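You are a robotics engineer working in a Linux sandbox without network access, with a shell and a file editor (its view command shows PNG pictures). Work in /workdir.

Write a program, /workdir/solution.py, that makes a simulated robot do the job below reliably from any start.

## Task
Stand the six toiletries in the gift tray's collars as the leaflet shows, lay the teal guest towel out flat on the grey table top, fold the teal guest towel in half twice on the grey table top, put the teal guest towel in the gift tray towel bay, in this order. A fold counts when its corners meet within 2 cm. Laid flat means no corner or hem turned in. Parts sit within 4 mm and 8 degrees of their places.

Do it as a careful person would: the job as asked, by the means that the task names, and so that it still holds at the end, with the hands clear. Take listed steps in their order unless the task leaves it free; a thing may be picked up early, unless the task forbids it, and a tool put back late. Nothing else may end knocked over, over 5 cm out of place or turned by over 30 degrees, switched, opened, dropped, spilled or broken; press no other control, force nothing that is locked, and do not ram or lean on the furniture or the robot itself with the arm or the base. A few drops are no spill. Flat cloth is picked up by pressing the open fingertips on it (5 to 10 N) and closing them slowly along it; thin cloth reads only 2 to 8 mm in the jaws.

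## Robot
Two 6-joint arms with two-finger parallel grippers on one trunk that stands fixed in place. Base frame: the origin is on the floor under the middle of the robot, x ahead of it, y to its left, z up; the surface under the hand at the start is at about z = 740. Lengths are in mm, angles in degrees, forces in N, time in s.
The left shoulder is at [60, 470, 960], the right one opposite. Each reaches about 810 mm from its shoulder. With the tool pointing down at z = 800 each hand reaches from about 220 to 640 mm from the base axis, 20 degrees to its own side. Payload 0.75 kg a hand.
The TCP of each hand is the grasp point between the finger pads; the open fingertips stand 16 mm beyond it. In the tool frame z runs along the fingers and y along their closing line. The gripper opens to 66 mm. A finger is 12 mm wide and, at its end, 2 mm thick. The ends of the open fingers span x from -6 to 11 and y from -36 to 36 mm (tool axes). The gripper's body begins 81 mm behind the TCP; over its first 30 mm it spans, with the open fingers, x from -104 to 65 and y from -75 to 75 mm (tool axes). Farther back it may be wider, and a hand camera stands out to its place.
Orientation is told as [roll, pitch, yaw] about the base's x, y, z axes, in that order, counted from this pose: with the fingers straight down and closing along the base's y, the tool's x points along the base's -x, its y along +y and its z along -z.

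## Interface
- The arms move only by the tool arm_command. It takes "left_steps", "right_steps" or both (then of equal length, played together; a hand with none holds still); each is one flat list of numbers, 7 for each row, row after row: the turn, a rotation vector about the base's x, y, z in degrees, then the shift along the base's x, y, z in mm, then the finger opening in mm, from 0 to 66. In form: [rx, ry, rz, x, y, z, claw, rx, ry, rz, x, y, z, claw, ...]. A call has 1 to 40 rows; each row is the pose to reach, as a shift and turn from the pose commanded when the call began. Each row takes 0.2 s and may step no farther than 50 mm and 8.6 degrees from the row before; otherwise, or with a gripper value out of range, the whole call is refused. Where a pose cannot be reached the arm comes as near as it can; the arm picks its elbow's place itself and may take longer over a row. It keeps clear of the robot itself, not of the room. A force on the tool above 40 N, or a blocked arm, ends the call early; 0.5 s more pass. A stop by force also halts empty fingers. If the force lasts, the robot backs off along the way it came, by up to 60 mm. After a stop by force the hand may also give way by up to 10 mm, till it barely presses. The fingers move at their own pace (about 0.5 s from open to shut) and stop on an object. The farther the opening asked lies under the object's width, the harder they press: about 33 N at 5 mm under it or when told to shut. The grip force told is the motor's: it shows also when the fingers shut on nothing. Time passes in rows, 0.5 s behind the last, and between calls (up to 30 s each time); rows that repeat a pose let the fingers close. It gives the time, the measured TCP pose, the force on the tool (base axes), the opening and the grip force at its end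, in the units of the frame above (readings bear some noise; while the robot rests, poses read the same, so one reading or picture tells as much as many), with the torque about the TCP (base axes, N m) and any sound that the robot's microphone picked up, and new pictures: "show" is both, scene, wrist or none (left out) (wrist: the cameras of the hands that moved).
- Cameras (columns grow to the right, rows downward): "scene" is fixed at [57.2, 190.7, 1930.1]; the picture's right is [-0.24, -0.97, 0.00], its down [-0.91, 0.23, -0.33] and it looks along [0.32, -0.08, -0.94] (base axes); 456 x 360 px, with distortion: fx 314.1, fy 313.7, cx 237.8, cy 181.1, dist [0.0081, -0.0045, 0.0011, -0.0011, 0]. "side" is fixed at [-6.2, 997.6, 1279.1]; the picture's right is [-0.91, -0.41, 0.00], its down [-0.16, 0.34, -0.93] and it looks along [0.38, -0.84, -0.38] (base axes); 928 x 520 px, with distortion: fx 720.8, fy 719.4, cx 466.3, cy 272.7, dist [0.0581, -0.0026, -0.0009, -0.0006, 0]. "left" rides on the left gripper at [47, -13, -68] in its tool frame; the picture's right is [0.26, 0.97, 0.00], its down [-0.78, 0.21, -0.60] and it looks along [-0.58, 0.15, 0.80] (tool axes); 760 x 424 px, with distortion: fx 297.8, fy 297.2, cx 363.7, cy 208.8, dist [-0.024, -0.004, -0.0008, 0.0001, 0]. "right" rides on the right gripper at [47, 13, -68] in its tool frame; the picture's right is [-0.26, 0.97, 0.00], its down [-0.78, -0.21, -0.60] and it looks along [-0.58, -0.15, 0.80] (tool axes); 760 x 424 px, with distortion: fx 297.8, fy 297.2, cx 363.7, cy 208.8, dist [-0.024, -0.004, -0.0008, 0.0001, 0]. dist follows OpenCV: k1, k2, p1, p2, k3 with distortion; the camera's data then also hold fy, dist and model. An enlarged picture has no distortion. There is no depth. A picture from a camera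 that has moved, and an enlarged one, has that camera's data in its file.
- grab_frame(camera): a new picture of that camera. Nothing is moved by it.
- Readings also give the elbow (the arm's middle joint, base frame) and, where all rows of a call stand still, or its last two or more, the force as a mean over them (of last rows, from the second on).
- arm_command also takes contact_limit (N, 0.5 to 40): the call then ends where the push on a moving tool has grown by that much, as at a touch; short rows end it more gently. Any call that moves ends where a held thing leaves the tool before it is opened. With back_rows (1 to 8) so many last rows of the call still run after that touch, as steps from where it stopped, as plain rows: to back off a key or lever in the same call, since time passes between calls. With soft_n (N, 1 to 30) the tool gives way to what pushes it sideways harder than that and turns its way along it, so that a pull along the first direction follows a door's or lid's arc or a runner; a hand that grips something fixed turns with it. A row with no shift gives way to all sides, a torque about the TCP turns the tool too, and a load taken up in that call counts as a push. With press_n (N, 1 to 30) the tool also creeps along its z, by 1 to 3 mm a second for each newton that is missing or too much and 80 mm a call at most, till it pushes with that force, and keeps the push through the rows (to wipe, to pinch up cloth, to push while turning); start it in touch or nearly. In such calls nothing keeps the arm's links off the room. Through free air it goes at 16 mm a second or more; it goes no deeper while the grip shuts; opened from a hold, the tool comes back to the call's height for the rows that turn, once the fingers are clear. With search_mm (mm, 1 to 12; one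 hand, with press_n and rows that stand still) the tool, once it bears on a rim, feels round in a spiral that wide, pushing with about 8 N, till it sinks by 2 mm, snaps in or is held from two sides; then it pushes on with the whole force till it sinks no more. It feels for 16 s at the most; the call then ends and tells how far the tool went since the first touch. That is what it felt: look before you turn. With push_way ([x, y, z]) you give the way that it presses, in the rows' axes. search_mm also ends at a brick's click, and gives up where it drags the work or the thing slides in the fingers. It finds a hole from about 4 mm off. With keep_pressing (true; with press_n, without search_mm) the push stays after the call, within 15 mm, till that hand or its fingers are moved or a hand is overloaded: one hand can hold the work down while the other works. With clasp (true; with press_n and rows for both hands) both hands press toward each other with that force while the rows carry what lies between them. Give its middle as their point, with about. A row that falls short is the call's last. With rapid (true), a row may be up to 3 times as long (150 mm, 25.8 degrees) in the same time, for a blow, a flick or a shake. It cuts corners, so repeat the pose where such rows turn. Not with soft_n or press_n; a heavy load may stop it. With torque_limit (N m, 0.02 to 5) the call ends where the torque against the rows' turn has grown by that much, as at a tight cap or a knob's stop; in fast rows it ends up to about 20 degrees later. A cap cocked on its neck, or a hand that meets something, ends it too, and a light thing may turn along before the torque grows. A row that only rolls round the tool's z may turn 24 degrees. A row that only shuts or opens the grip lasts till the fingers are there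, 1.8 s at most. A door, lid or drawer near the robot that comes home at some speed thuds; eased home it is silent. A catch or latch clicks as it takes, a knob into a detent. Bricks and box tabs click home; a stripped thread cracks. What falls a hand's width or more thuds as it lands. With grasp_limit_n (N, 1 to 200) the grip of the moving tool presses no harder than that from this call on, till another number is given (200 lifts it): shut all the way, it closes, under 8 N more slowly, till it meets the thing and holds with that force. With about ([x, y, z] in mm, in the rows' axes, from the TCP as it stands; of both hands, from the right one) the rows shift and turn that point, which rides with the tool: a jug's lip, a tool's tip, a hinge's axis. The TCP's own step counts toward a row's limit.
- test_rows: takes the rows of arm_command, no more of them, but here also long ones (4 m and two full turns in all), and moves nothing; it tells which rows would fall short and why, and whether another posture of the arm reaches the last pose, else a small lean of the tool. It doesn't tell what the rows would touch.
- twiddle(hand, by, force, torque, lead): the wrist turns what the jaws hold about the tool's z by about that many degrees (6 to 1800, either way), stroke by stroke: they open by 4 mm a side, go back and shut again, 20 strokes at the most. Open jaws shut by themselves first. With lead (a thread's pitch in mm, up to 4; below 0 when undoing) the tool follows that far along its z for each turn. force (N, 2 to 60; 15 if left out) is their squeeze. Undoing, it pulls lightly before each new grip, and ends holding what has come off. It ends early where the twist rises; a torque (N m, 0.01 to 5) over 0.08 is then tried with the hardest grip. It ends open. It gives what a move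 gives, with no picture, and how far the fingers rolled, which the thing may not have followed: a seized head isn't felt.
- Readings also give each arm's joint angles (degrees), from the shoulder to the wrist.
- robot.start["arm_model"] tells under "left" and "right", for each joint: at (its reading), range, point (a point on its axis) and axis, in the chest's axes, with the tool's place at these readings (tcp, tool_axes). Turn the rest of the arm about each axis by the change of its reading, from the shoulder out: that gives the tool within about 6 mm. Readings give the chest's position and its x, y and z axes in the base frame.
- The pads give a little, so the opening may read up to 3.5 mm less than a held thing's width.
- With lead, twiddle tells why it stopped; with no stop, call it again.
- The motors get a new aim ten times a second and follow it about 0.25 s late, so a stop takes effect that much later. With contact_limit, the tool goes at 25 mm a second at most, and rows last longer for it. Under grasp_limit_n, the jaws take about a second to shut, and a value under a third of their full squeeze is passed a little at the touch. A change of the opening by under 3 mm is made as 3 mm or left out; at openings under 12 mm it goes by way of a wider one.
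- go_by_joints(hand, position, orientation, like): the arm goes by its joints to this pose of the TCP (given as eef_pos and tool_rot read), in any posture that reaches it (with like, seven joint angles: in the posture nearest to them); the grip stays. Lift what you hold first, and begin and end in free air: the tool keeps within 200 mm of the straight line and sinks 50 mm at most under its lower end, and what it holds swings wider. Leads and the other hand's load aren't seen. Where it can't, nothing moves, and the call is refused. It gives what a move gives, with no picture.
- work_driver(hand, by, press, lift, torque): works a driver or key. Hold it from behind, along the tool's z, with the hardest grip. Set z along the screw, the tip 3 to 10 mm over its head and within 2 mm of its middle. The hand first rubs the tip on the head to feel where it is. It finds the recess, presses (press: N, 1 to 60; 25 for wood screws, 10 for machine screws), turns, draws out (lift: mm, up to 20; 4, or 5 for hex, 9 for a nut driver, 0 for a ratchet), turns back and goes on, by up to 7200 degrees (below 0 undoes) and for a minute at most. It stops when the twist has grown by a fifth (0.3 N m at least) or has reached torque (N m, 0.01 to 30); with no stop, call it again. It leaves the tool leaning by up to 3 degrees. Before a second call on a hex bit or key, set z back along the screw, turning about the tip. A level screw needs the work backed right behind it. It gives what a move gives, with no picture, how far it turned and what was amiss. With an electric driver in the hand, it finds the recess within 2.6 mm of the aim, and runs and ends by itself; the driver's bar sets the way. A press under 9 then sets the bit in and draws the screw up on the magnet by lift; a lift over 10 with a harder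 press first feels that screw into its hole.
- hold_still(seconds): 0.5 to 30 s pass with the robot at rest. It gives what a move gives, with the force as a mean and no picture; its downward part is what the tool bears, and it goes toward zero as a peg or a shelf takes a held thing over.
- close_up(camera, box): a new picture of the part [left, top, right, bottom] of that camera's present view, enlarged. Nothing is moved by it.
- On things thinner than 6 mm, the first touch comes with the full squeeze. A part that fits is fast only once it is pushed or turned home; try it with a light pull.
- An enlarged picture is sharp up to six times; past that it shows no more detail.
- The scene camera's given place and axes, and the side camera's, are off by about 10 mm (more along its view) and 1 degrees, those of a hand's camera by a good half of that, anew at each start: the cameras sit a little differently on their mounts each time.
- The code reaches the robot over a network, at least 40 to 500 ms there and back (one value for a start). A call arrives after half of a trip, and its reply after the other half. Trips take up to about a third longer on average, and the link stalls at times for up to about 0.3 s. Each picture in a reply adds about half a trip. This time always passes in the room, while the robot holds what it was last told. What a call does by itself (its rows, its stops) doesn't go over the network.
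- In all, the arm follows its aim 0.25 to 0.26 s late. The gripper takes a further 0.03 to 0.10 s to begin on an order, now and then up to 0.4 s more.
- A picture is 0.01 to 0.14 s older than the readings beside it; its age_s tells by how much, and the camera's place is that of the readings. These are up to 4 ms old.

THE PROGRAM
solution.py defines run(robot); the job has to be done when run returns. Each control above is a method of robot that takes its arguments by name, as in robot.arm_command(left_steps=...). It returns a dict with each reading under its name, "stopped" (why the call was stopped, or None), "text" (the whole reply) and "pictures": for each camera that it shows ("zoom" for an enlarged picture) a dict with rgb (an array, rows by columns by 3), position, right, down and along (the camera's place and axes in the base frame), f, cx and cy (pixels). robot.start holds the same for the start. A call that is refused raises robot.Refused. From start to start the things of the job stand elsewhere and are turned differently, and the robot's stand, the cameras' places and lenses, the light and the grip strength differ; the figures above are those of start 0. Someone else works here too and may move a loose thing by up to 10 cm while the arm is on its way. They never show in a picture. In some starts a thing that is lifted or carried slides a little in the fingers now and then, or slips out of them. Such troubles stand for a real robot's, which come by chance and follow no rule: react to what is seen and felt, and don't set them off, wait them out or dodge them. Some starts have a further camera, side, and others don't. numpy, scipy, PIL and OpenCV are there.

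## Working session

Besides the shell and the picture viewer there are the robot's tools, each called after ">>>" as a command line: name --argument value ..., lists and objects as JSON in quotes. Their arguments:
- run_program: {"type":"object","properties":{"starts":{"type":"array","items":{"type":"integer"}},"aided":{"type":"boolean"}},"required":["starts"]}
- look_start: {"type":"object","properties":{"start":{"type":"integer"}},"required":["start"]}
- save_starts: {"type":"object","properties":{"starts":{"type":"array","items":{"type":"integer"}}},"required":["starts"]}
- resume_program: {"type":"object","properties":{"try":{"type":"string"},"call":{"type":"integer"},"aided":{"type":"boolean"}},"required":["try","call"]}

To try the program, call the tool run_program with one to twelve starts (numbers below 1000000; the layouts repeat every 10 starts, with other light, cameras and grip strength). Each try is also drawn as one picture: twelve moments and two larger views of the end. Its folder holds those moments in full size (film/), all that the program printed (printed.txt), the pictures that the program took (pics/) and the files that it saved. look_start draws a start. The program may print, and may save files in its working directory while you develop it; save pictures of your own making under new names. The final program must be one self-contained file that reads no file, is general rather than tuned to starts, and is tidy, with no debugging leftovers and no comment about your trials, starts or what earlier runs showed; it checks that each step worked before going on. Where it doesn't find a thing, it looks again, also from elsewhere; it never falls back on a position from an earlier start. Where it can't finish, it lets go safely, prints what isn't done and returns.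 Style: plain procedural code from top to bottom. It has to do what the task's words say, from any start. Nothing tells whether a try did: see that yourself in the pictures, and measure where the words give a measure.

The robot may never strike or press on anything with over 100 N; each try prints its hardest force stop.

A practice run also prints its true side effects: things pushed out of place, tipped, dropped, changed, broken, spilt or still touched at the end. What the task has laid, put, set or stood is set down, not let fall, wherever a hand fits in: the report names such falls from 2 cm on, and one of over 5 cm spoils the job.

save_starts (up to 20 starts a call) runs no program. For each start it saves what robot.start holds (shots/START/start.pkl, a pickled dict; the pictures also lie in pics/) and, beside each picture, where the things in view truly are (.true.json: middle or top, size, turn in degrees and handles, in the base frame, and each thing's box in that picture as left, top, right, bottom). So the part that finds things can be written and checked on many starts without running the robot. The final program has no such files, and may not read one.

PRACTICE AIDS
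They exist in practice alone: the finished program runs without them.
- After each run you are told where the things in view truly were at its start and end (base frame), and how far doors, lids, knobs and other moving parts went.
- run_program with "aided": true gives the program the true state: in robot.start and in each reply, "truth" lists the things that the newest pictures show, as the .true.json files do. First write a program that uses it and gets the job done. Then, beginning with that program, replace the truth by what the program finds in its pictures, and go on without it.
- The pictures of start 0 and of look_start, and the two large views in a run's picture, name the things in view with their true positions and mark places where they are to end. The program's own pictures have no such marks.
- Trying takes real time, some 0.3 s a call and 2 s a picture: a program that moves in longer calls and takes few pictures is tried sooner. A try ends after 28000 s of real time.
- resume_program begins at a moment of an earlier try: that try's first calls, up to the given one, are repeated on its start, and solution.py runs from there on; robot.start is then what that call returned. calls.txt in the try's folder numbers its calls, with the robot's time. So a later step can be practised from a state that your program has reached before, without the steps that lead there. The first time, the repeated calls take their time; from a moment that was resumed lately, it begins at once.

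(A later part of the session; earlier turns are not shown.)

```bash
cd /workdir && cat src/b_vision.py src/c_tray.py
```

```text
# ---------------------------------------------------------------- pictures

FINGERTIPS = 3.8 * X  # the point between the visible ends of the fingers


def camera_pose(picture):
    u, _, v = np.linalg.svd(np.array([picture["right"], picture["down"], picture["along"]], float).T)
    return np.array(picture["position"], float), u @ v


def set_up_cameras(robot):
    S["camera"] = {}
    for name in ("scene",) + HANDS:
        picture = robot.start["pictures"][name]
        pose = camera_pose(picture)
        if name in HANDS:
            pose = chain(inverse(forward(name, joints_now(name))), pose)
        S["camera"][name] = dict(given=pose, error=np.zeros(6), lens=lens_of(picture), balance=np.ones(3),
                                 fingers=chain(inverse(pose), (FINGERTIPS, np.eye(3))))


def lens_of(picture):
    return dict(focus=np.array([picture["f"], picture.get("fy", picture["f"])]),
                middle=np.array([picture["cx"], picture["cy"]]),
                dist=np.array(picture.get("dist", np.zeros(5)), float),
                size=np.array(picture["rgb"].shape[1::-1]))


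def lens_pose(name, q):
    """Where a camera really is; q is what the joints of a hand's camera read."""
    camera = S["camera"][name]
    if name not in HANDS:
        return nudged(camera["given"], camera["error"])
    axes = turn(camera["error"][:3]) @ camera["given"][1]
    return chain(forward(name, q + S["arm"][name]["offsets"]), (FINGERTIPS - axes @ camera["fingers"][0], axes))


def view_of(name, picture):
    camera = S["camera"][name]
    q = joints(name, chain(camera_pose(picture), inverse(camera["given"]))) if name in HANDS else None
    rgb = cv2.GaussianBlur(picture["rgb"].astype(np.float32), (0, 0), 0.7)
    return dict(lens_of(picture), name=name, q=q, pose=lens_pose(name, q), raw=rgb,
                rgb=rgb * camera["balance"].astype(np.float32), opening=opening(name) if name in HANDS else None)


def look(name, points=None):
    """A new picture; with points, one that is enlarged as far as it can be to show them all."""
    if points is not None:
        lens = S["camera"][name]["lens"]
        pixels = project(dict(lens, pose=lens_pose(name, joints_now(name) if name in HANDS else None)), points)
        low, high = pixels.min(0), pixels.max(0)
        half = lens["size"] / 2 * max(((high - low) / lens["size"]).max(), 1 / 6)
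        if (half < 0.45 * lens["size"]).all():
            middle = np.clip((low + high) / 2, half, lens["size"] - half)
            box = [int(round(v)) for v in (*(middle - half), *(middle + half))]
            return view_of(name, S["robot"].close_up(camera=name, box=box)["pictures"]["zoom"])
    return view_of(name, S["robot"].grab_frame(camera=name)["pictures"][name])


def learn_balance(view):
    """Take the grey of the table for the camera's white."""
    pixels = view["raw"][::3, ::3].reshape(-1, 3)
    bright = pixels.max(1)
    grey = pixels[(bright > 70) & (bright < 245) & (np.ptp(pixels, axis=1) < 0.22 * bright)]
    if len(grey) > 500:
        S["camera"][view["name"]]["balance"] = np.median(grey.mean(1, keepdims=True) / grey, axis=0)
    view["rgb"] = view["raw"] * S["camera"][view["name"]]["balance"].astype(np.float32)


def project(view, points):
    local = (np.asarray(points, float) - view["pose"][0]) @ view["pose"][1]
    flat = local[..., :2] / np.maximum(local[..., 2:], 1.0)
    x, y = flat[..., 0], flat[..., 1]
    k1, k2, p1, p2, k3 = view["dist"]
    r2 = np.minimum(x * x + y * y, 3.0)
    gain = 1 + r2 * (k1 + r2 * (k2 + r2 * k3))
    bent = np.stack([x * gain + 2 * p1 * x * y + p2 * (r2 + 2 * x * x),
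                     y * gain + 2 * p2 * x * y + p1 * (r2 + 2 * y * y)], axis=-1)
    return view["middle"] + view["focus"] * bent


def on_level(view, pixels, z):
    """The points at height z that these pixels show."""
    (fx, fy), (cx, cy) = view["focus"], view["middle"]
    flat = cv2.undistortPoints(np.array(pixels, float).reshape(-1, 1, 2).copy(),
                               np.array([[fx, 0, cx], [0, fy, cy], [0, 0, 1]]), view["dist"])[:, 0]
    rays = np.c_[flat, np.ones(len(flat))] @ view["pose"][1].T
    points = view["pose"][0] + rays * (z - view["pose"][0][2]) / np.minimum(rays[:, 2:], -0.05)
    return points.reshape(np.shape(pixels)[:-1] + (3,))


def scale_at(view, points):
    """Pixels to the mm at these points."""
    return view["focus"][0] / np.maximum(20.0, (points - view["pose"][0]) @ view["pose"][1][:, 2])


def sample(image, pixels):
    """The image's values at rows of pixels; NaN outside it."""
    return cv2.remap(image, pixels.astype(np.float32), None, cv2.INTER_LINEAR,
                     borderMode=cv2.BORDER_CONSTANT, borderValue=(np.nan,) * 3)


def tint(rgb, hue, narrow=1.5):
    """How strongly each pixel shows the hue: 0 for grey and for other hues, 0.5 for a full colour."""
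    r, g, b = rgb[..., 0], rgb[..., 1], rgb[..., 2]
    total = r + g + b + 40
    u, v = (r - (g + b) / 2) / total, 0.866 * (g - b) / total
    cos, sin = np.cos(np.radians(hue)), np.sin(np.radians(hue))
    return np.maximum(u * cos + v * sin - narrow * np.abs(v * cos - u * sin), 0).astype(np.float32)


def brightness(rgb):
    return np.log(rgb.mean(-1) + 15).astype(np.float32)


def hull_mask(view, points):
    mask = np.zeros(view["size"][::-1], np.uint8)
    pixels = np.clip(project(view, points), -5000, 5000)
    cv2.fillConvexPoly(mask, cv2.convexHull(np.round(pixels * 8).astype(np.int32)), 1, shift=3)
    return mask.astype(bool)


def from_above(view, image, low, high, z, cell):
    """The image laid out over the level z from corner low to corner high; rows go along x, columns along y."""
    xs, ys = np.meshgrid(np.arange(low[0], high[0], cell), np.arange(low[1], high[1], cell), indexing="ij")
    return sample(image, project(view, np.dstack([xs, ys, np.full(xs.shape, z)])))


def grown(mask, pixels):
    size = 2 * int(round(pixels)) + 1
    return cv2.dilate(mask.astype(np.uint8), cv2.getStructuringElement(cv2.MORPH_ELLIPSE, (size, size))) > 0


# ---------------------------------------------------------------- fitting a known shape to its edges

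def find_edges(view, pose, edges, reach):
    """Look across each edge, up to reach mm either way, for the steepest drop of its image.
    edges is a list of (image, least drop, points, directions along, directions outward)."""
    found = []
    zoom = max(1.0, 0.5 * view["focus"][0] / S["camera"][view["name"]]["lens"]["focus"][0])
    for image, least, points, along, outward in edges:
        if len(points) == 0:
            continue
        world = placed(pose, points)
        pixels = project(view, world)
        tangent = unit(project(view, placed(pose, points + along)) - pixels)
        normal = tangent[:, ::-1] * [1, -1]
        normal *= np.sign(np.sum((project(view, placed(pose, points + outward)) - pixels) * normal, 1))[:, None]
        scale = scale_at(view, world)
        half = max(2.0 * zoom, reach * np.median(scale))
        offsets = np.arange(-half - 2 * zoom, half + 2.01 * zoom, 0.5 * zoom)
        profile = sample(image, pixels[:, None] + normal[:, None] * offsets[:, None])
        drop = np.nan_to_num(profile[:, :-4] - profile[:, 4:])
        offsets = offsets[2:-2]
        best = (drop * (1 - 0.4 * (offsets / half)**2)).argmax(1)
        rows, inner = np.arange(len(best)), np.clip(best, 2, len(offsets) - 3)
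        weights = np.maximum(drop[rows[:, None], inner[:, None] + np.arange(-2, 3)], 0)**2 + 1e-9
        offset = offsets[inner] + 0.5 * zoom * (weights @ np.arange(-2, 3)) / weights.sum(1)
        good = (drop[rows, best] > least) & (best == inner)
        seen = ~np.isnan(profile[:, len(offsets) // 2 + 2])
        found.append((points[good], (pixels + normal * offset[:, None])[good], (normal / scale[:, None])[good],
                      seen[seen]))
    return [np.concatenate(part) for part in zip(*found)]


def fit_edges(view, guess, outline, reaches, spread):
    """Fit a shape's pose to the picture. outline(pose) gives its edges, spread how far the guess
    may be off (three turns, three shifts). Returns the pose, the share of the visible outline that
    agrees with it, and how firmly the picture fixes each of the six."""
    step, share, firmness = np.zeros(6), 0.0, np.zeros((6, 6))
    for reach in reaches:
        pose = nudged(guess, step)
        points, targets, normals, seen = find_edges(view, pose, outline(pose), reach)
        if len(points) < 10:
            return pose, 0.0, np.zeros((6, 6))
        noise = max(0.4, reach / 3)

        def misfit(s):
            return np.sum((project(view, placed(nudged(guess, s), points)) - targets) * normals, 1) / noise

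        for _ in range(6):
            errors = misfit(step)
            slopes = np.stack([(misfit(step + 0.01 * e) - errors) / 0.01 for e in np.eye(6)], 1)
            weights = 1 / (1 + errors**2)**2
            firmness = slopes.T @ (slopes * weights[:, None])
            prior = np.diag(1 / np.square(spread))
            step = step - np.linalg.solve(firmness + prior, slopes.T @ (weights * errors) + prior @ step)
        share = np.sum(np.abs(misfit(step)) * noise < 0.8) / max(len(seen), 30)
    return nudged(guess, step), share, firmness


def line_edges(a, b, outward, spacing=6.0):
    a, b = np.array(a, float), np.array(b, float)
    count = max(2, int(length(b - a) / spacing))
    points = a + (b - a) * ((np.arange(count) + 0.5) / count)[:, None]
    return points, np.tile(unit(b - a), (count, 1)), np.tile(outward, (count, 1)).astype(float)


def joined(edge_lists):
    return [np.concatenate(part) for part in zip(*edge_lists)]


def ring(radius, z, count=48):
    angles = np.arange(count) * 2 * np.pi / count
    return np.c_[radius * np.cos(angles), radius * np.sin(angles), np.full(count, z)]


def block(xs, ys, zs):
    return np.array([[x, y, z] for x in xs for y in ys for z in zs], float)


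def silhouette(view, pose, corners, spacing=2.0):
    """Edges around a convex shape, as the camera sees it."""
    order = cv2.convexHull(project(view, placed(pose, corners)).astype(np.float32), returnPoints=False)[:, 0]
    loop = corners[np.r_[order, order[0]]]
    way = np.r_[0, np.cumsum(np.linalg.norm(np.diff(loop, axis=0), axis=1))]
    marks = np.arange(spacing / 2, way[-1], spacing)
    index = np.searchsorted(way, marks) - 1
    along = unit(loop[index + 1] - loop[index])
    points = loop[index] + along * (marks - way[index])[:, None]
    return points, along, unit(points - corners.mean(0))


# ---------------------------------------------------------------- the fingers

FINGER_END = np.array([[11.3, 7, -25], [5.1, 0.5, 0], [5.1, 0, 0], [-5.1, 0, 0], [-9.6, 0, -25]])


def finger_edges(width):
    lines = []
    for side in (-1, 1):
        corners = (FINGER_END + Y * width / 2) * [1, side, 1]
        inside = np.array([0, side * (width / 2 + 3), -14])
        for a, b in ((0, 1), (2, 3), (3, 4)):
            lines.append(line_edges(corners[a], corners[b], unit((corners[a] + corners[b]) / 2 - inside), 1.0))
    return joined(lines)


def find_fingers(hand, views):
    """Where the open fingertips are, seen from the hand's camera, and how well the pictures bear it out."""
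    light = np.max([brightness(v["rgb"]) - np.percentile(brightness(v["rgb"]), 75) for v in views], axis=0)
    view = dict(views[0], pose=(np.zeros(3), np.eye(3)))
    guess = inverse(S["camera"][hand]["given"])
    points, _, outward = edges = finger_edges(opening(hand))
    steps = np.arange(-18, 19, 1.5)
    shifts = block(steps, steps, steps[::2])[:, None]
    soft = cv2.GaussianBlur(np.clip(light, -1.2, -0.3), (0, 0), 2)
    contrast = sum(sign * sample(soft, project(view, placed(guess, shifts + (points + sign * 2.5 * outward)[::4])))
                   for sign in (-1, 1))
    guess = placed(guess, shifts[np.nan_to_num(contrast).sum(1).argmax(), 0]), guess[1]
    dark = -np.minimum(light, -0.2).astype(np.float32)
    pose, share, _ = fit_edges(view, guess, lambda _: [(dark, 0.15, *edges)], (4, 2, 1, 1), [0.2] * 3 + [10] * 3)
    return pose, share


def behind_fingers(view):
    """The pixels of a view that the camera's own fingers hide."""
    mask = np.zeros(view["size"][::-1], bool)
    if view["name"] in HANDS:
        end = np.r_[FINGER_END[1:4], FINGER_END[[1, 3]] + 2.8 * (FINGER_END[[0, 4]] - FINGER_END[[1, 3]])]
        end = np.r_[end, end[3:] * [1, 0, 1]] + Y * view["opening"] / 2
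        for side in (-1, 1):
            corners = (end * [1, side, 1])[:, None] + block((-1, 1), (-0.7, 1.5) if side > 0 else (-1.5, 0.7), (1,))
            mask |= hull_mask(view, placed(chain(view["pose"], S["camera"][view["name"]]["fingers"]),
                                           corners.reshape(-1, 3)))
    return mask


# ---------------------------------------------------------------- the tray

WOOD = 35
TRAY_HALF, TRAY_WALL, TRAY_RIM, TRAY_FLOOR, DIVIDER = 140.0, 6.0, 30.0, 6.0, 66.5
COLLAR_ROW, COLLAR_RIM, COLLAR_WALL = 101.5, 24.5, 3.5
COLLARS = {  # the place along the row, and the half sizes inside
    "shower gel": (112, 15.5), "bath foam": (72, 15.5), "soap": (19, 13.5, 27.5),
    "body butter": (-41, 22.5), "lip balm": (-83.5, 10.5), "bath oil": (-115.5, 12.5)}


def tray_points(margin=0.0):
    half = TRAY_HALF + margin
    return placed(S["tray"], block((-half, half), (-half, half), (0, TRAY_RIM)))


def frame_edges(middle, half_x, half_y, z, sign, spacing):
    """The four sides of a level rectangle, facing outward (sign 1) or inward (sign -1)."""
    corners = middle + np.array([[half_x, half_y, z], [-half_x, half_y, z],
                                 [-half_x, -half_y, z], [half_x, -half_y, z]])
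    return joined([line_edges(a, b, sign * np.cross(unit(b - a), Z), spacing)
                   for a, b in zip(corners, np.roll(corners, -1, axis=0))])


def collar_edges(name):
    """Both borders of a collar's bright top."""
    place, *half = COLLARS[name]
    middle, edges = np.array([COLLAR_ROW, place, 0]), []
    for sign, wider in ((-1, 0), (1, COLLAR_WALL)):
        if len(half) == 2:
            edges.append(frame_edges(middle, half[0] + wider, half[1] + wider, COLLAR_RIM, sign, 3))
        else:
            outward = ring(1, 0, int(2 * half[0]))
            edges.append((middle + ring(half[0] + wider, COLLAR_RIM, int(2 * half[0])), np.cross(outward, Z), sign * outward))
    return joined(edges)


def wall_edges():
    """The inner borders of the walls' bright tops."""
    inside, half_wall = TRAY_HALF - TRAY_WALL, TRAY_WALL / 2
    return joined([frame_edges(X * (a + b) / 2, (b - a) / 2, inside, TRAY_RIM, -1, 5)
                   for a, b in ((-inside, DIVIDER - half_wall), (DIVIDER + half_wall, inside))])


def fit_tray(view, guess, doubt, hidden=False):
    """The tray's pose as this view has it, from a guess that may be off by doubt mm."""
    blind = np.where(behind_fingers(view) | hidden, np.nan, 0).astype(np.float32)
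    wood, light = tint(view["rgb"], WOOD, 0.8) + blind, brightness(view["rgb"]) + blind
    box = block((-TRAY_HALF, TRAY_HALF), (-TRAY_HALF, TRAY_HALF), (0, TRAY_RIM))
    tops = joined([wall_edges()] + [collar_edges(name) for name in COLLARS])
    wooden = np.minimum(wood, 0.06)
    reaches = [r for r in (60, 45, 30, 20, 12, 8, 5, 3) if r <= doubt]
    pose, _, _ = fit_edges(view, guess, lambda pose: [(wooden, 0.02, *silhouette(view, pose, box, 4))],
                           reaches, [doubt / 40] * 3 + [doubt / 2, doubt / 2, doubt / 8])
    return fit_edges(view, pose, lambda pose: [(np.minimum(wood, 0.12), 0.025, *silhouette(view, pose, box, 4)),
                                               (light, 0.06, *tops)], (3, 3, 2, 1.5, 1)[0 if doubt else 2:], [0.5] * 3 + [5] * 3)


def search_tray(view):
    """The pose of the wooden square in the view, but for which side has the collars; None if there is none."""
    low, high, cell = np.array([0, -1000]), np.array([950, 800]), 5.0
    wood = np.nan_to_num(from_above(view, tint(view["rgb"], WOOD), low, high, TABLE + 15, cell)) > 0.04
    offsets = block(np.arange(-250, 251, cell), np.arange(-250, 251, cell), (0,))
    best = (0.3, None)
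    for yaw in range(-45, 45, 3):
        out = np.abs(offsets @ turn(Z * yaw)).max(1).reshape(101, 101)
        inner, border = out < TRAY_HALF, (out > TRAY_HALF + 10) & (out < TRAY_HALF + 35)
        score = cv2.filter2D(wood.astype(np.float32), -1, inner / inner.sum() - border / border.sum(),
                             borderType=cv2.BORDER_CONSTANT)
        if score.max() > best[0]:
            spot = low + cell * np.array(np.unravel_index(score.argmax(), score.shape))
            best = (score.max(), (at(spot, TABLE), turn(Z * yaw)))
    return best[1]


def level_pose(values):
    return at(values, TABLE), turn(Z * values[2])


def as_taken(view, pose):
    """Where a view that was taken before the latest calibration has a true pose."""
    return chain(view["pose"], chain(inverse(lens_pose(view["name"], view["q"])), pose))


def calibrate(sightings):
    """Find the joints' offsets, the cameras' errors and the tray's pose that explain all sightings
    of the tray at once. A sighting is (view, the tray's pose in it, the firmness of that pose)."""
    spread = np.r_[([0.8] * 3 + [2.5] * 3) * 2, [0.6] * 6, [1.0] * 3 + [12] * 3]
    weights = []
    for view, pose, firmness in sightings:
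        play = np.diag(np.square([0.15] * 3 + [0.8] * 3))
        if view["name"] == "scene":
            ray = np.r_[0, 0, 0, unit(pose[0] - view["pose"][0])]
            play += np.diag([1.0, 1, 0, 0, 0, 0]) + 100 * np.outer(ray, ray)
        weights.append(np.linalg.cholesky(np.linalg.inv(np.linalg.inv(firmness + 1e-6 * np.eye(6)) + play)).T)

    def adopt(values):
        for i, hand in enumerate(HANDS):
            S["arm"][hand]["offsets"] = values[6 * i:6 + 6 * i]
            S["camera"][hand]["error"] = values[12 + 3 * i:15 + 3 * i]
        S["camera"]["scene"]["error"] = values[18:24]
        S["tray"] = level_pose(values[24:])

    def misfit(values):
        adopt(values)
        errors = [weight @ step_between(pose, as_taken(view, S["tray"]))
                  for (view, pose, _), weight in zip(sightings, weights)]
        return np.concatenate(errors + [values[:24] / spread])

    start = np.r_[np.zeros(24), S["tray"][0][:2], bearing(S["tray"][1][:, 0])]
    for loss in ("soft_l1", "cauchy"):
        result = least_squares(misfit, start, loss=loss, f_scale=2.0, x_scale=np.r_[spread, 10, 10, 1], max_nfev=15)
        start = result.x
    adopt(result.x)
    return np.abs(result.fun[:6 * len(sightings)]).reshape(-1, 6).max(1)
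```

```bash
cd /workdir && cat src/d_things.py src/e_room.py src/f_survey.py
```

```text
# ---------------------------------------------------------------- the leaflet

DRAWINGS = np.array([[-151, 214], [-50, 208], [50, 208], [151, 210], [-155, 109], [-68, 108], [27, 108],
                     [-101, 40], [102, 42]])  # the middles of the trays drawn on the page


def on_page(spots):
    """Points of the leaflet, from how far right of its middle and how far up its page they lie."""
    spots = np.asarray(spots, float)
    return np.stack([0.451 * spots[..., 1], -spots[..., 0], 0.892 * spots[..., 1]], axis=-1)


def leaflet_points():
    page = on_page(block(np.linspace(-210, 210, 22), np.linspace(0, 297, 16), (0,)))
    prop = page[np.abs(page[:, 1]) > 200] * [-0.44, 1, 1] + 193 * X
    return placed(S["leaflet"], np.r_[page, prop]) if S["leaflet"] else np.empty((0, 3))


def search_leaflet(views):
    """The pose of the leaflet's foot, found by the pattern of its drawings; None if no view shows it."""
    spots = block(np.arange(-195, 196, 15), np.arange(10, 280, 15), (0,))[:, :2]
    drawn = (np.linalg.norm((spots[:, None] - DRAWINGS) / [36, 26], axis=2) < 1).any(1)
    points, pattern = on_page(spots), np.where(drawn, 1 / drawn.sum(), -1.5 / (~drawn).sum())
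    inks = [np.where(behind_fingers(view) | hull_mask(view, tray_points(8)), np.float32(0),
                     np.clip(tint(view["rgb"], WOOD + 5, 1.0) * 25 - 0.5, 0, 1)) for view in views]
    best, top = np.array([680.0, 0, 0]), 0.0
    for steps, counts, every in (((20, 20, 8), (12, 22, 5), 3), ((5, 5, 2), (5, 5, 4), 1)):
        trials = best + block(*(step * np.arange(-count, count + 1) for step, count in zip(steps, counts)))
        scores = np.zeros(len(trials))
        for yaw in np.unique(trials[:, 2]):
            these = trials[:, 2] == yaw
            world = (trials[these] * [1, 1, 0] + TABLE * Z)[:, None] + points[::every] @ turn(Z * yaw).T
            for view, ink in zip(views, inks):
                scores[these] += every * np.nan_to_num(sample(ink, project(view, world))) @ pattern[::every]
        best, top = trials[scores.argmax()], scores.max()
    return level_pose(best) if top > 0.2 else None


# ---------------------------------------------------------------- the toiletries

def lathed(*profile):
    return np.concatenate([ring(radius, z, 36) for radius, z in profile])


BOTTLE = dict(size=(28, 28, 86), body=lathed((13.6, 0), (14.3, 1), (14.3, 63.7), (9.8, 69.5)), label=(18, 60),
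              cap=lathed((9.8, 69.5), (9.8, 84), (7.8, 86)), pale=1, grip=44)
ITEMS = {  # in its own frame each stands on the origin; pale tells a white cap from a black one
    "shower gel": dict(BOTTLE, hue=132),
    "bath foam": dict(BOTTLE, hue=215),
    "soap": dict(size=(52, 24, 70), body=block((-26.2, 26.2), (-12.2, 12.2), (0, 70)), cap=None, hue=357, grip=42),
    "body butter": dict(size=(42, 42, 41), body=lathed((19.3, 0), (21.1, 1.8), (21.1, 28)), label=(0, 0),
                        cap=lathed((21.2, 28), (21.2, 40.4), (20.6, 41)), pale=1, hue=267, grip=29),
    "lip balm": dict(size=(18, 18, 66), body=lathed((7.7, 0), (9.3, 1.7), (9.3, 44.2)), label=(0, 0),
                     cap=lathed((9.1, 44.2), (9.1, 65), (8.1, 66)), pale=1, hue=43, grip=44),
    "bath oil": dict(size=(22, 22, 64), body=lathed((9.5, 0), (11.3, 1.8), (11.3, 45.7), (8.4, 50.8)), label=(10, 43),
                     cap=lathed((8.4, 50.8), (8.4, 63.5), (7.9, 64)), pale=-1, hue=16, grip=30)}


def item_points(name):
    item = ITEMS[name]
    return item["body"] if item["cap"] is None else np.r_[item["body"], item["cap"]]


def middle_of(name, pose):
    return placed(pose, Z * ITEMS[name]["size"][2] / 2)


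def inside(view, points, corners, margin):
    """Which points the picture shows more than margin mm inside the outline of the corners."""
    hull = cv2.convexHull(project(view, corners).astype(np.float32))
    depths = [cv2.pointPolygonTest(hull, (float(u), float(v)), True) for u, v in project(view, points)]
    return np.array(depths) > margin * scale_at(view, points)


def item_edges(view, name, colour, light, pose):
    """The edges of the coloured body, but for where a label may be, and those of the cap."""
    item = ITEMS[name]
    body = silhouette(view, pose, item["body"], 1.5)
    tinted = np.minimum(colour, 0.06) + 0.2 * colour
    if item["cap"] is None:
        return [(tinted, 0.018, *body)]
    cap = silhouette(view, pose, item["cap"], 1.5)
    bare = ~inside(view, placed(pose, body[0]), placed(pose, item["cap"]), -0.7)
    bare &= (body[0][:, 2] <= item["label"][0]) | (body[0][:, 2] >= item["label"][1])
    framed = inside(view, placed(pose, cap[0]), placed(pose, item["body"]), 0.8)
    free = ~inside(view, placed(pose, cap[0]), placed(pose, item["body"]), -1.0)
    return [(tinted, 0.018, *(part[bare] for part in body)), (-colour, 0.03, *(part[framed] for part in cap)),
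            (item["pale"] * light, 0.08, *(part[free] for part in cap))]


def fit_item(view, name, guess, doubt, spread, hidden=False):
    """The item's pose as this view has it, and the share of its outline that bears that out."""
    blind = np.where(behind_fingers(view) | hidden, np.nan, 0).astype(np.float32)
    colour, light = tint(view["rgb"], ITEMS[name]["hue"], 2.0) + blind, brightness(view["rgb"]) + blind
    reaches = [r for r in (12, 8, 5, 3, 2, 1.5, 1) if r <= doubt]
    return fit_edges(view, guess, lambda pose: item_edges(view, name, colour, light, pose), reaches, spread)[:2]


def glimpses(view, name):
    """Patches of the item's colour and about its size on the table: (place, pixels), the likeliest first."""
    item = ITEMS[name]
    colour = tint(view["rgb"], item["hue"], 2.5)
    if item["hue"] < 60:
        colour[grown(hull_mask(view, tray_points(4)), 2) & (colour < 0.22)] = 0
    if S["leaflet"]:
        colour[hull_mask(view, placed(S["leaflet"], on_page(block((-220, 220), (-8, 305), (0,)))))] = 0
    mask = (colour > 0.04) & ~behind_fingers(view) & (view["rgb"].max(-1) > 40)
    scale = scale_at(view, on_level(view, view["size"] / 2, TABLE))
    count, labels = cv2.connectedComponents(grown(mask, min(25, 7 * scale)).astype(np.uint8))
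    found = []
    for label in range(1, count):
        pixels = np.argwhere(mask & (labels == label))[:, ::-1]
        if len(pixels) < 8:
            continue
        middle, radius = cv2.minEnclosingCircle(pixels.astype(np.float32))
        place = on_level(view, middle, TABLE + item["body"][:, 2].max() / 2)
        scale = scale_at(view, place)
        mass = np.minimum(colour[pixels[:, 1], pixels[:, 0]], 0.15).sum() / scale**2
        away = min(length((place - S["arm"][hand]["shoulder"])[:2]) for hand in HANDS)
        ruled_out = any(other == name and length((place - spot)[:2]) < 25 for other, spot in S["ruled out"])
        if place[0] > 100 and away < 770 and mass > 4 and 2 * radius / scale < 1.35 * length(item["size"]):
            found.append((mass * (0.1 if away > 700 or ruled_out else 1), at(place, TABLE), pixels))
    return [entry[1:] for entry in sorted(found, key=lambda entry: -entry[0])]


def resting_poses(name, place):
    """The ways in which the item can stand or lie with its middle over the place."""
    size = np.array(ITEMS[name]["size"], float)
    faces = [np.eye(3), turn(Y * 90)] + [turn(X * 90)] * (name == "soap") + [turn(X * 180)] * (name == "body butter")
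    for face in faces:
        spins = range(0, 180, 20) if name == "soap" else range(0, 360, 24) if abs(face[2, 2]) < 0.5 else (0,)
        for yaw in spins:
            axes = turn(Z * yaw) @ face
            yield at(place, TABLE + np.abs(face[2]) @ size / 2) - axes[:, 2] * size[2] / 2, axes


def recognise(view, name, place, pixels):
    """The pose that best explains a patch of the item's colour, and how well it does, from 0 to 1."""
    item = ITEMS[name]
    patch = np.zeros(view["size"][::-1], np.uint8)
    cv2.fillConvexPoly(patch, cv2.convexHull(pixels.astype(np.int32)), 1)
    open_view, middle = ~behind_fingers(view), np.argwhere(patch).mean(0)[::-1]
    trials = []
    for pose in resting_poses(name, place):
        height = placed(pose, item["body"].mean(0))[2]
        for _ in range(2):
            shape = hull_mask(view, placed(pose, item["body"])) & open_view
            if shape.any():
                moves = on_level(view, [middle, np.argwhere(shape).mean(0)[::-1]], height)
                pose = pose[0] + moves[0] - moves[1], pose[1]
        shape = hull_mask(view, placed(pose, item["body"])) & open_view
        trials.append(((shape & (patch > 0)).sum() / (shape | (patch > 0)).sum() + 0.1 * standing(pose), pose))
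    poses = [pose for _, pose in sorted(trials, key=lambda trial: -trial[0])]
    fits = [fit_item(view, name, pose, 12, [0.5, 0.5, 10, 8, 8, 0.5] if standing(pose) else [1, 1, 10, 8, 8, 3])
            for pose in [pose for pose in poses if standing(pose)][:2] + [pose for pose in poses if not standing(pose)][:3]]
    return max(fits, key=lambda fit: fit[1] + 0.1 * standing(fit[0]))


def markings(view, scale):
    """The fine detail of a picture of that many pixels to the mm, whatever the light."""
    image = np.log(view["rgb"] + 15).astype(np.float32)
    detail = np.tanh(8 * (cv2.GaussianBlur(image, (0, 0), 0.5 * scale) - cv2.GaussianBlur(image, (0, 0), 1.2 * scale)))
    detail[grown(behind_fingers(view), 1.5 * scale)] = np.nan
    return detail


def face_of(view, name, pose):
    """The best marked points on the side of the item that the view shows, and how they look."""
    parts = [part for part in (ITEMS[name]["cap"], ITEMS[name]["body"]) if part is not None]
    scale, eye = float(scale_at(view, middle_of(name, pose))), placed(inverse(pose), view["pose"][0])
    masks = [hull_mask(view, placed(pose, part)) for part in parts]
    free, dice, points = ~grown(~np.any(masks, axis=0), 2.5 * scale), np.random.default_rng(0), []
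    for part, mask in zip(parts, masks):
        hull = ConvexHull(part)
        facets = part[hull.simplices]
        areas = np.linalg.norm(np.cross(facets[:, 1] - facets[:, 0], facets[:, 2] - facets[:, 0]), axis=1)
        drawn = dice.choice(len(facets), int(areas.sum() / 3), p=areas / areas.sum())
        spots = np.einsum("ij,ijk->ik", dice.dirichlet((1, 1, 1), len(drawn)), facets[drawn])
        u, v = np.clip(np.round(project(view, placed(pose, spots))).astype(int), 0, view["size"] - 1).T
        points.append(spots[(np.sum(unit(eye - spots) * hull.equations[drawn, :3], 1) > 0.1) & free[v, u]])
        free &= ~mask
    points = np.concatenate(points + [np.zeros((1, 3))])
    looks = np.nan_to_num(sample(markings(view, scale), project(view, placed(pose, points))[None])[0])
    best = np.argsort(-np.abs(looks).sum(1))[:500]
    return points[best], looks[best]


def track_face(view, name, guess, face, hand_at):
    """The pose of a held item that may have slid or turned between the pads, and how well its face matches."""
    points, looks = face
    image = markings(view, float(scale_at(view, middle_of(name, guess))))
    pivot, across = hand_at[0] - 6 * hand_at[1][:, 2], hand_at[1][:, 1]

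    def slid(angle, aside, up):
        axes = turn(across * angle)
        return pivot + axes @ (guess[0] - pivot) + aside * np.cross(across, Z) + up * Z, axes @ guess[1]

    best = np.zeros(3)
    for steps, counts in (((2, 1, 1), (12, 6, 14)), ((0.5, 0.25, 0.25), (5, 6, 6))):
        trials = best + block(*(step * np.arange(-count, count + 1) for step, count in zip(steps, counts)))
        now = np.nan_to_num(sample(image, project(view, np.array([placed(slid(*trial), points) for trial in trials]))))
        match = (now * looks).sum((1, 2)) / np.sqrt(np.square(now).sum((1, 2)) * np.square(looks).sum() + 1e-9)
        index = (match - 0.015 * np.minimum(np.linalg.norm(trials * [0.7, 1, 0.3], axis=1), 6)).argmax()
        best = trials[index]
    return slid(*best), match[index]


def standing(pose):
    return pose[1][2, 2] > 0.95


# ---------------------------------------------------------------- the towel, seen from above

TEAL = 172
MAP_LOW, MAP_HIGH = np.array([80.0, -700]), np.array([860.0, 640])


def towel_map(views, z, cell):
    """Which cells of the level z show the towel in all the views that see them."""
    layers = []
    for view in views:
        teal = tint(view["rgb"], TEAL, 2.0)
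        blind = behind_fingers(view) if view["name"] in HANDS else (view["rgb"].max(-1) < 75) & (teal < 0.03)
        layers.append(from_above(view, np.where(blind, np.nan, teal), MAP_LOW, MAP_HIGH, z, cell))
    cloth = np.nan_to_num(np.fmin.reduce(layers)) > 0.035
    count, labels, stats, _ = cv2.connectedComponentsWithStats(cloth.astype(np.uint8))
    return labels == 1 + stats[1:, cv2.CC_STAT_AREA].argmax() if count > 1 else cloth


# ---------------------------------------------------------------- keeping clear

PALM = np.array([[(-104, -75, -127), (65, 75, -97)], [(-145, -75, -240), (65, 75, -127)],
                 [(30, -35, -100), (65, 35, -68)]], float)
FINGER = np.array([[(-9, 0, -20), (10, 6, 0)], [(-14, 0, -50), (18, 14, -20)], [(-23, 0, -97), (30, 28, -50)]], float)
TRUNK = 135.0
PALM_CORNERS = np.concatenate([block(*box.T) for box in PALM])


def hand_boxes(hand, width):
    """Boxes that enclose the hand and what it holds, in sets, each with its frame in the hand's."""
    finger = FINGER + Y * width / 2
    sets = [((np.zeros(3), np.eye(3)), np.concatenate([PALM, finger, np.sort(finger * [1, -1, 1], axis=1)]))]
    if hand in S["held"]:
        name, grip = S["held"][hand]
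        sets.append((grip, np.array([[item_points(name).min(0), item_points(name).max(0)]])))
    return sets


def obstacles(but=None, heap=True):
    """Points on all that stands on the table."""
    points = [leaflet_points(), placed(S["tray"], frame_edges(0, TRAY_HALF, TRAY_HALF, TRAY_RIM, 1, 12)[0])]
    for name, pose in S["item"].items():
        if name != but and name not in [held for held, _ in S["held"].values()]:
            skin = block(np.linspace(-26, 26, 6), (-12, 12), (70,)) if name == "soap" else item_points(name)[::4]
            points += [placed(pose, skin * [1, 1, share]) for share in (1, 0.75, 0.5, 0.2)]
    return np.concatenate(points + [S["heap"]] * heap)


def clearance(pose, boxes, points):
    """The least distance from the boxes at the pose to the points, and from the palm to the table."""
    least = placed(pose, PALM_CORNERS)[:, 2].min() - TABLE
    for frame, bounds in boxes:
        local = placed(inverse(chain(pose, frame)), points)
        local = local[np.abs(local).max(1) < 330]
        gaps = np.maximum(np.maximum(bounds[:, :1] - local, local - bounds[:, 1:]), 0)
        least = min(least, np.sqrt(np.square(gaps).sum(-1).min(initial=1e4)))
    return least


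def trunk_gap(pose):
    """How far the low parts of the hand and the wrist are in front of the robot's own trunk."""
    points = np.r_[placed(pose, PALM_CORNERS), [placed(pose, -205 * Z) - 50 * X]]
    return points[points[:, 2] < 960, 0].min(initial=400) - TRUNK


def raised(pose, z):
    return at(pose[0], max(z, pose[0][2])), pose[1]


def facing(hand, point):
    """The yaw of the hand when its arm points straight at the point."""
    return bearing(point - S["arm"][hand]["shoulder"])


def route_margin(hand, start, route, boxes, points):
    """The least clearance along the straight lines through the poses; negative if the arm cannot follow."""
    least, q = 100.0, read_joints(hand, start)
    for pose in route:
        step = step_between(start, pose)
        count = int(max(length(step[3:]) / 15, length(step[:3]) / 6)) + 1
        for i in range(1, count + 1):
            here = nudged(start, step * i / count)
            q, before = read_joints(hand, here), q
            if slack(hand, here) < -1 or np.abs(q - before).max() > 40:
                return -1.0
            least = min(least, clearance(here, boxes, points))
        start = pose
    return least


def route_to(hand, goal, but=None):
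    """The simplest way to the goal that keeps well clear of everything, or else the clearest."""
    start, boxes, points = hand_pose(hand), hand_boxes(hand, S["arm"][hand]["claw"]), obstacles(but)
    wanted = min(30.0, *(0.9 * clearance(pose, boxes, points) for pose in (start, goal)))
    swung = true_pose(hand, (joints_now(hand) + read_joints(hand, goal)) / 2)
    shoulder = S["arm"][hand]["shoulder"]
    near = shoulder + 360 * heading(facing(hand, swung[0])), attitude(facing(hand, swung[0]))
    routes = [[goal], [swung, goal]]
    for z in (890, 940, 1060):
        ends = raised(start, z), raised(goal, z)
        routes += [[ends[0], *middle, ends[1], goal] for middle in ([], [raised(swung, z)], [(at(near[0], z), near[1])])]
    margins = []
    for route in routes:
        margins.append(route_margin(hand, start, route, boxes, points))
        if margins[-1] >= wanted:
            break
    if max(margins) <= 0:
        raise GiveUp("the %s hand has no clear way" % hand)
    return routes[int(np.argmax(margins))]


def travel(hand, goal, but=None, **options):
    return go(hand, *route_to(hand, goal, but), **options)


def park(hand):
    """Take the hand out of the other's way and out of the pictures."""
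    goal = at(S["arm"][hand]["shoulder"] + [235, 20 * SIDE[hand], 0], 1040), attitude(0)
    if length(hand_pose(hand)[0] - goal[0]) > 40:
        travel(hand, goal, pace=42)


def pose_to_see(hand, target, axes, distance):
    """The pose with these axes in which the hand's camera has the target just above the fingertips."""
    eye, lens_axes = S["camera"][hand]["given"]
    return target - axes @ (eye + distance * unit(lens_axes[:, 2] - 0.2 * lens_axes[:, 1])), axes


# ---------------------------------------------------------------- taking stock

def find_tray():
    """Find the tray roughly, with the scene camera or else with the right hand's."""
    for name in ("scene", "right"):
        view = look(name)
        guess = search_tray(view)
        if guess is not None:
            S["tray"] = guess
            return
    for y in (-400, -100):
        go("right", (np.array([300.0, y, 1100]), attitude(facing("right", np.array([300.0, y, 0])))))
        guess = search_tray(look("right"))
        if guess is not None:
            S["tray"] = guess
            return
    raise GiveUp("the gift tray is nowhere to be seen")


def viewpoints(hand, count):
    """Poses of the hand that see the tray and differ in their joints as much as they can."""
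    middle, poses = S["tray"][0], []
    for yaw, tilt, roll in block(np.arange(-120, 81, 20), np.arange(-25, 46, 14), (-30, -15, 0, 15, 30)):
        for distance in (300, 380) if hand == "right" else (460, 530, 600, 680, 760):
            pose = pose_to_see(hand, middle, attitude(yaw, tilt, roll), distance)
            corners = np.r_[placed(pose, PALM_CORNERS), [pose[0]]]
            low, high = corners.min(0), corners.max(0)
            behind_tray = high[0] > middle[0] + TRAY_HALF and low[2] < 1060
            free = (low > ([90, -640, 890] if hand == "right" else [90, -150, 920])).all() and not behind_tray
            if free and slack(hand, pose) > 8 and abs(read_joints(hand, pose)[5]) < 115:
                poses.append(pose)
    if len(poses) < count:
        raise GiveUp("the %s hand cannot look at the tray" % hand)
    q = np.array([read_joints(hand, pose) for pose in poses]) * [1, 1, 1, 1, 1, 0.6]
    chosen = [int(np.linalg.norm(q - q.mean(0), axis=1).argmin())]
    while len(chosen) < count:
        chosen.append(int(np.linalg.norm(q[:, None] - q[chosen], axis=2).min(1).argmax()))
    return [poses[i] for i in chosen[:1] + sorted(chosen[1:], key=lambda i: q[i, 5])]


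def agree_on_tray(views):
    """Calibrate from these views of the tray; tells whether enough of each hand's agree."""
    for doubt in (60, 5):
        guesses = [as_taken(view, S["tray"]) if doubt < 10 else S["tray"] for view in views]
        fits = [fit_tray(view, guess, doubt) for view, guess in zip(views, guesses)]
        sightings = [(view, pose, firmness) for view, (pose, share, firmness) in zip(views, fits) if share > 0.35]
        if not sightings:
            return False
        misfits = calibrate(sightings)
    agreeing = [view["name"] for (view, _, _), misfit in zip(sightings, misfits) if misfit < 6]
    return all(agreeing.count(hand) >= 6 for hand in HANDS)


def learn_the_rig():
    """Look at the tray from many poses and work out where the hands and the cameras really are."""
    for _ in range(3):
        find_tray()
        views = []
        for hand in ("right", "left"):
            whole = []
            for number, pose in enumerate(viewpoints(hand, 8)):
                travel(hand, pose, pace=42)
                if number in (0, 4):
                    whole.append(look(hand))
                    learn_balance(whole[-1])
                if hand == "right" and number == 0:
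                    sides = [chain(S["tray"], (np.zeros(3), turn(Z * yaw))) for yaw in (0, 90, 180, 270)]
                    S["tray"] = max(sides, key=lambda side: fit_tray(whole[0], side, 60)[1])
                if hand == "left" and number == 0:
                    views.append(look("scene", tray_points(90)))
                views.append(look(hand, tray_points(60)))
            S["camera"][hand]["fingers"] = find_fingers(hand, whole)[0]
            park(hand)
        if agree_on_tray(views):
            return
    raise GiveUp("the cameras do not agree on where the tray is")


def overview(hand, number=0):
    """A picture of the table from high over it; the numbers give different standpoints."""
    x, y, yaw, tilt = ((-110, 330, -25, -5), (-110, 150, -30, 0), (-60, 480, -5, -12), (-130, 220, 20, -5),
                       (-40, 250, -60, -10))[number % 5]
    goal = np.array([S["tray"][0][0] + x, SIDE[hand] * y, 1070]), attitude(SIDE[hand] * yaw, tilt)
    travel(hand, goal, pace=42)
    return look(hand)


def note_heap(views):
    """Keep the crumpled towel as points to stay clear of."""
    cloth = towel_map(views, TABLE + 15, 10.0)
    cells = np.argwhere(cloth)
    heights = np.minimum(8 + 12 * cv2.distanceTransform(cloth.astype(np.uint8), cv2.DIST_L2, 3)[cloth], 65)
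    if len(cells) > 50:
        S["heap"] = np.c_[MAP_LOW + 10.0 * cells, TABLE + heights]


def note_items(views, names):
    """Keep the rough places of those of the items that the views show somewhere new."""
    for name in names:
        seen = [(view, *found) for view in views for found in glimpses(view, name)[:2]]
        known, best = S["item"].get(name), 0.15
        if known is not None and any(length((place - middle_of(name, known))[:2]) < 35 for _, place, _ in seen):
            continue
        for view, place, pixels in seen:
            pose, share = recognise(view, name, place, pixels)
            witnesses = sum(length(place - other) < 35 for _, other, _ in seen) - 1
            ruled_out = sum(other == name and length((place - spot)[:2]) < 25 for other, spot in S["ruled out"])
            merit = (share + 0.3 * witnesses + 0.1 * standing(pose) + 0.05 * np.log(len(pixels) / 8)) / (1 + ruled_out)
            if merit > best:
                S["item"][name], best = pose, merit


def take_stock():
    """Find the leaflet, the towel and the toiletries."""
    views = [look("scene", block((150, 900), (-400, 600), (TABLE,))), overview("right", 1)]
    park("right")
    for number in range(1, 6):
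        views.append(overview("left", number))
        if number > 1:
            S["leaflet"] = S["leaflet"] or search_leaflet(views)
            note_items(views[1:], [name for name in ITEMS if name not in S["item"]])
            if S["leaflet"] and len(S["item"]) == len(ITEMS):
                break
    note_items(views, [name for name in ITEMS if name not in S["item"]])
    note_heap(views)
```

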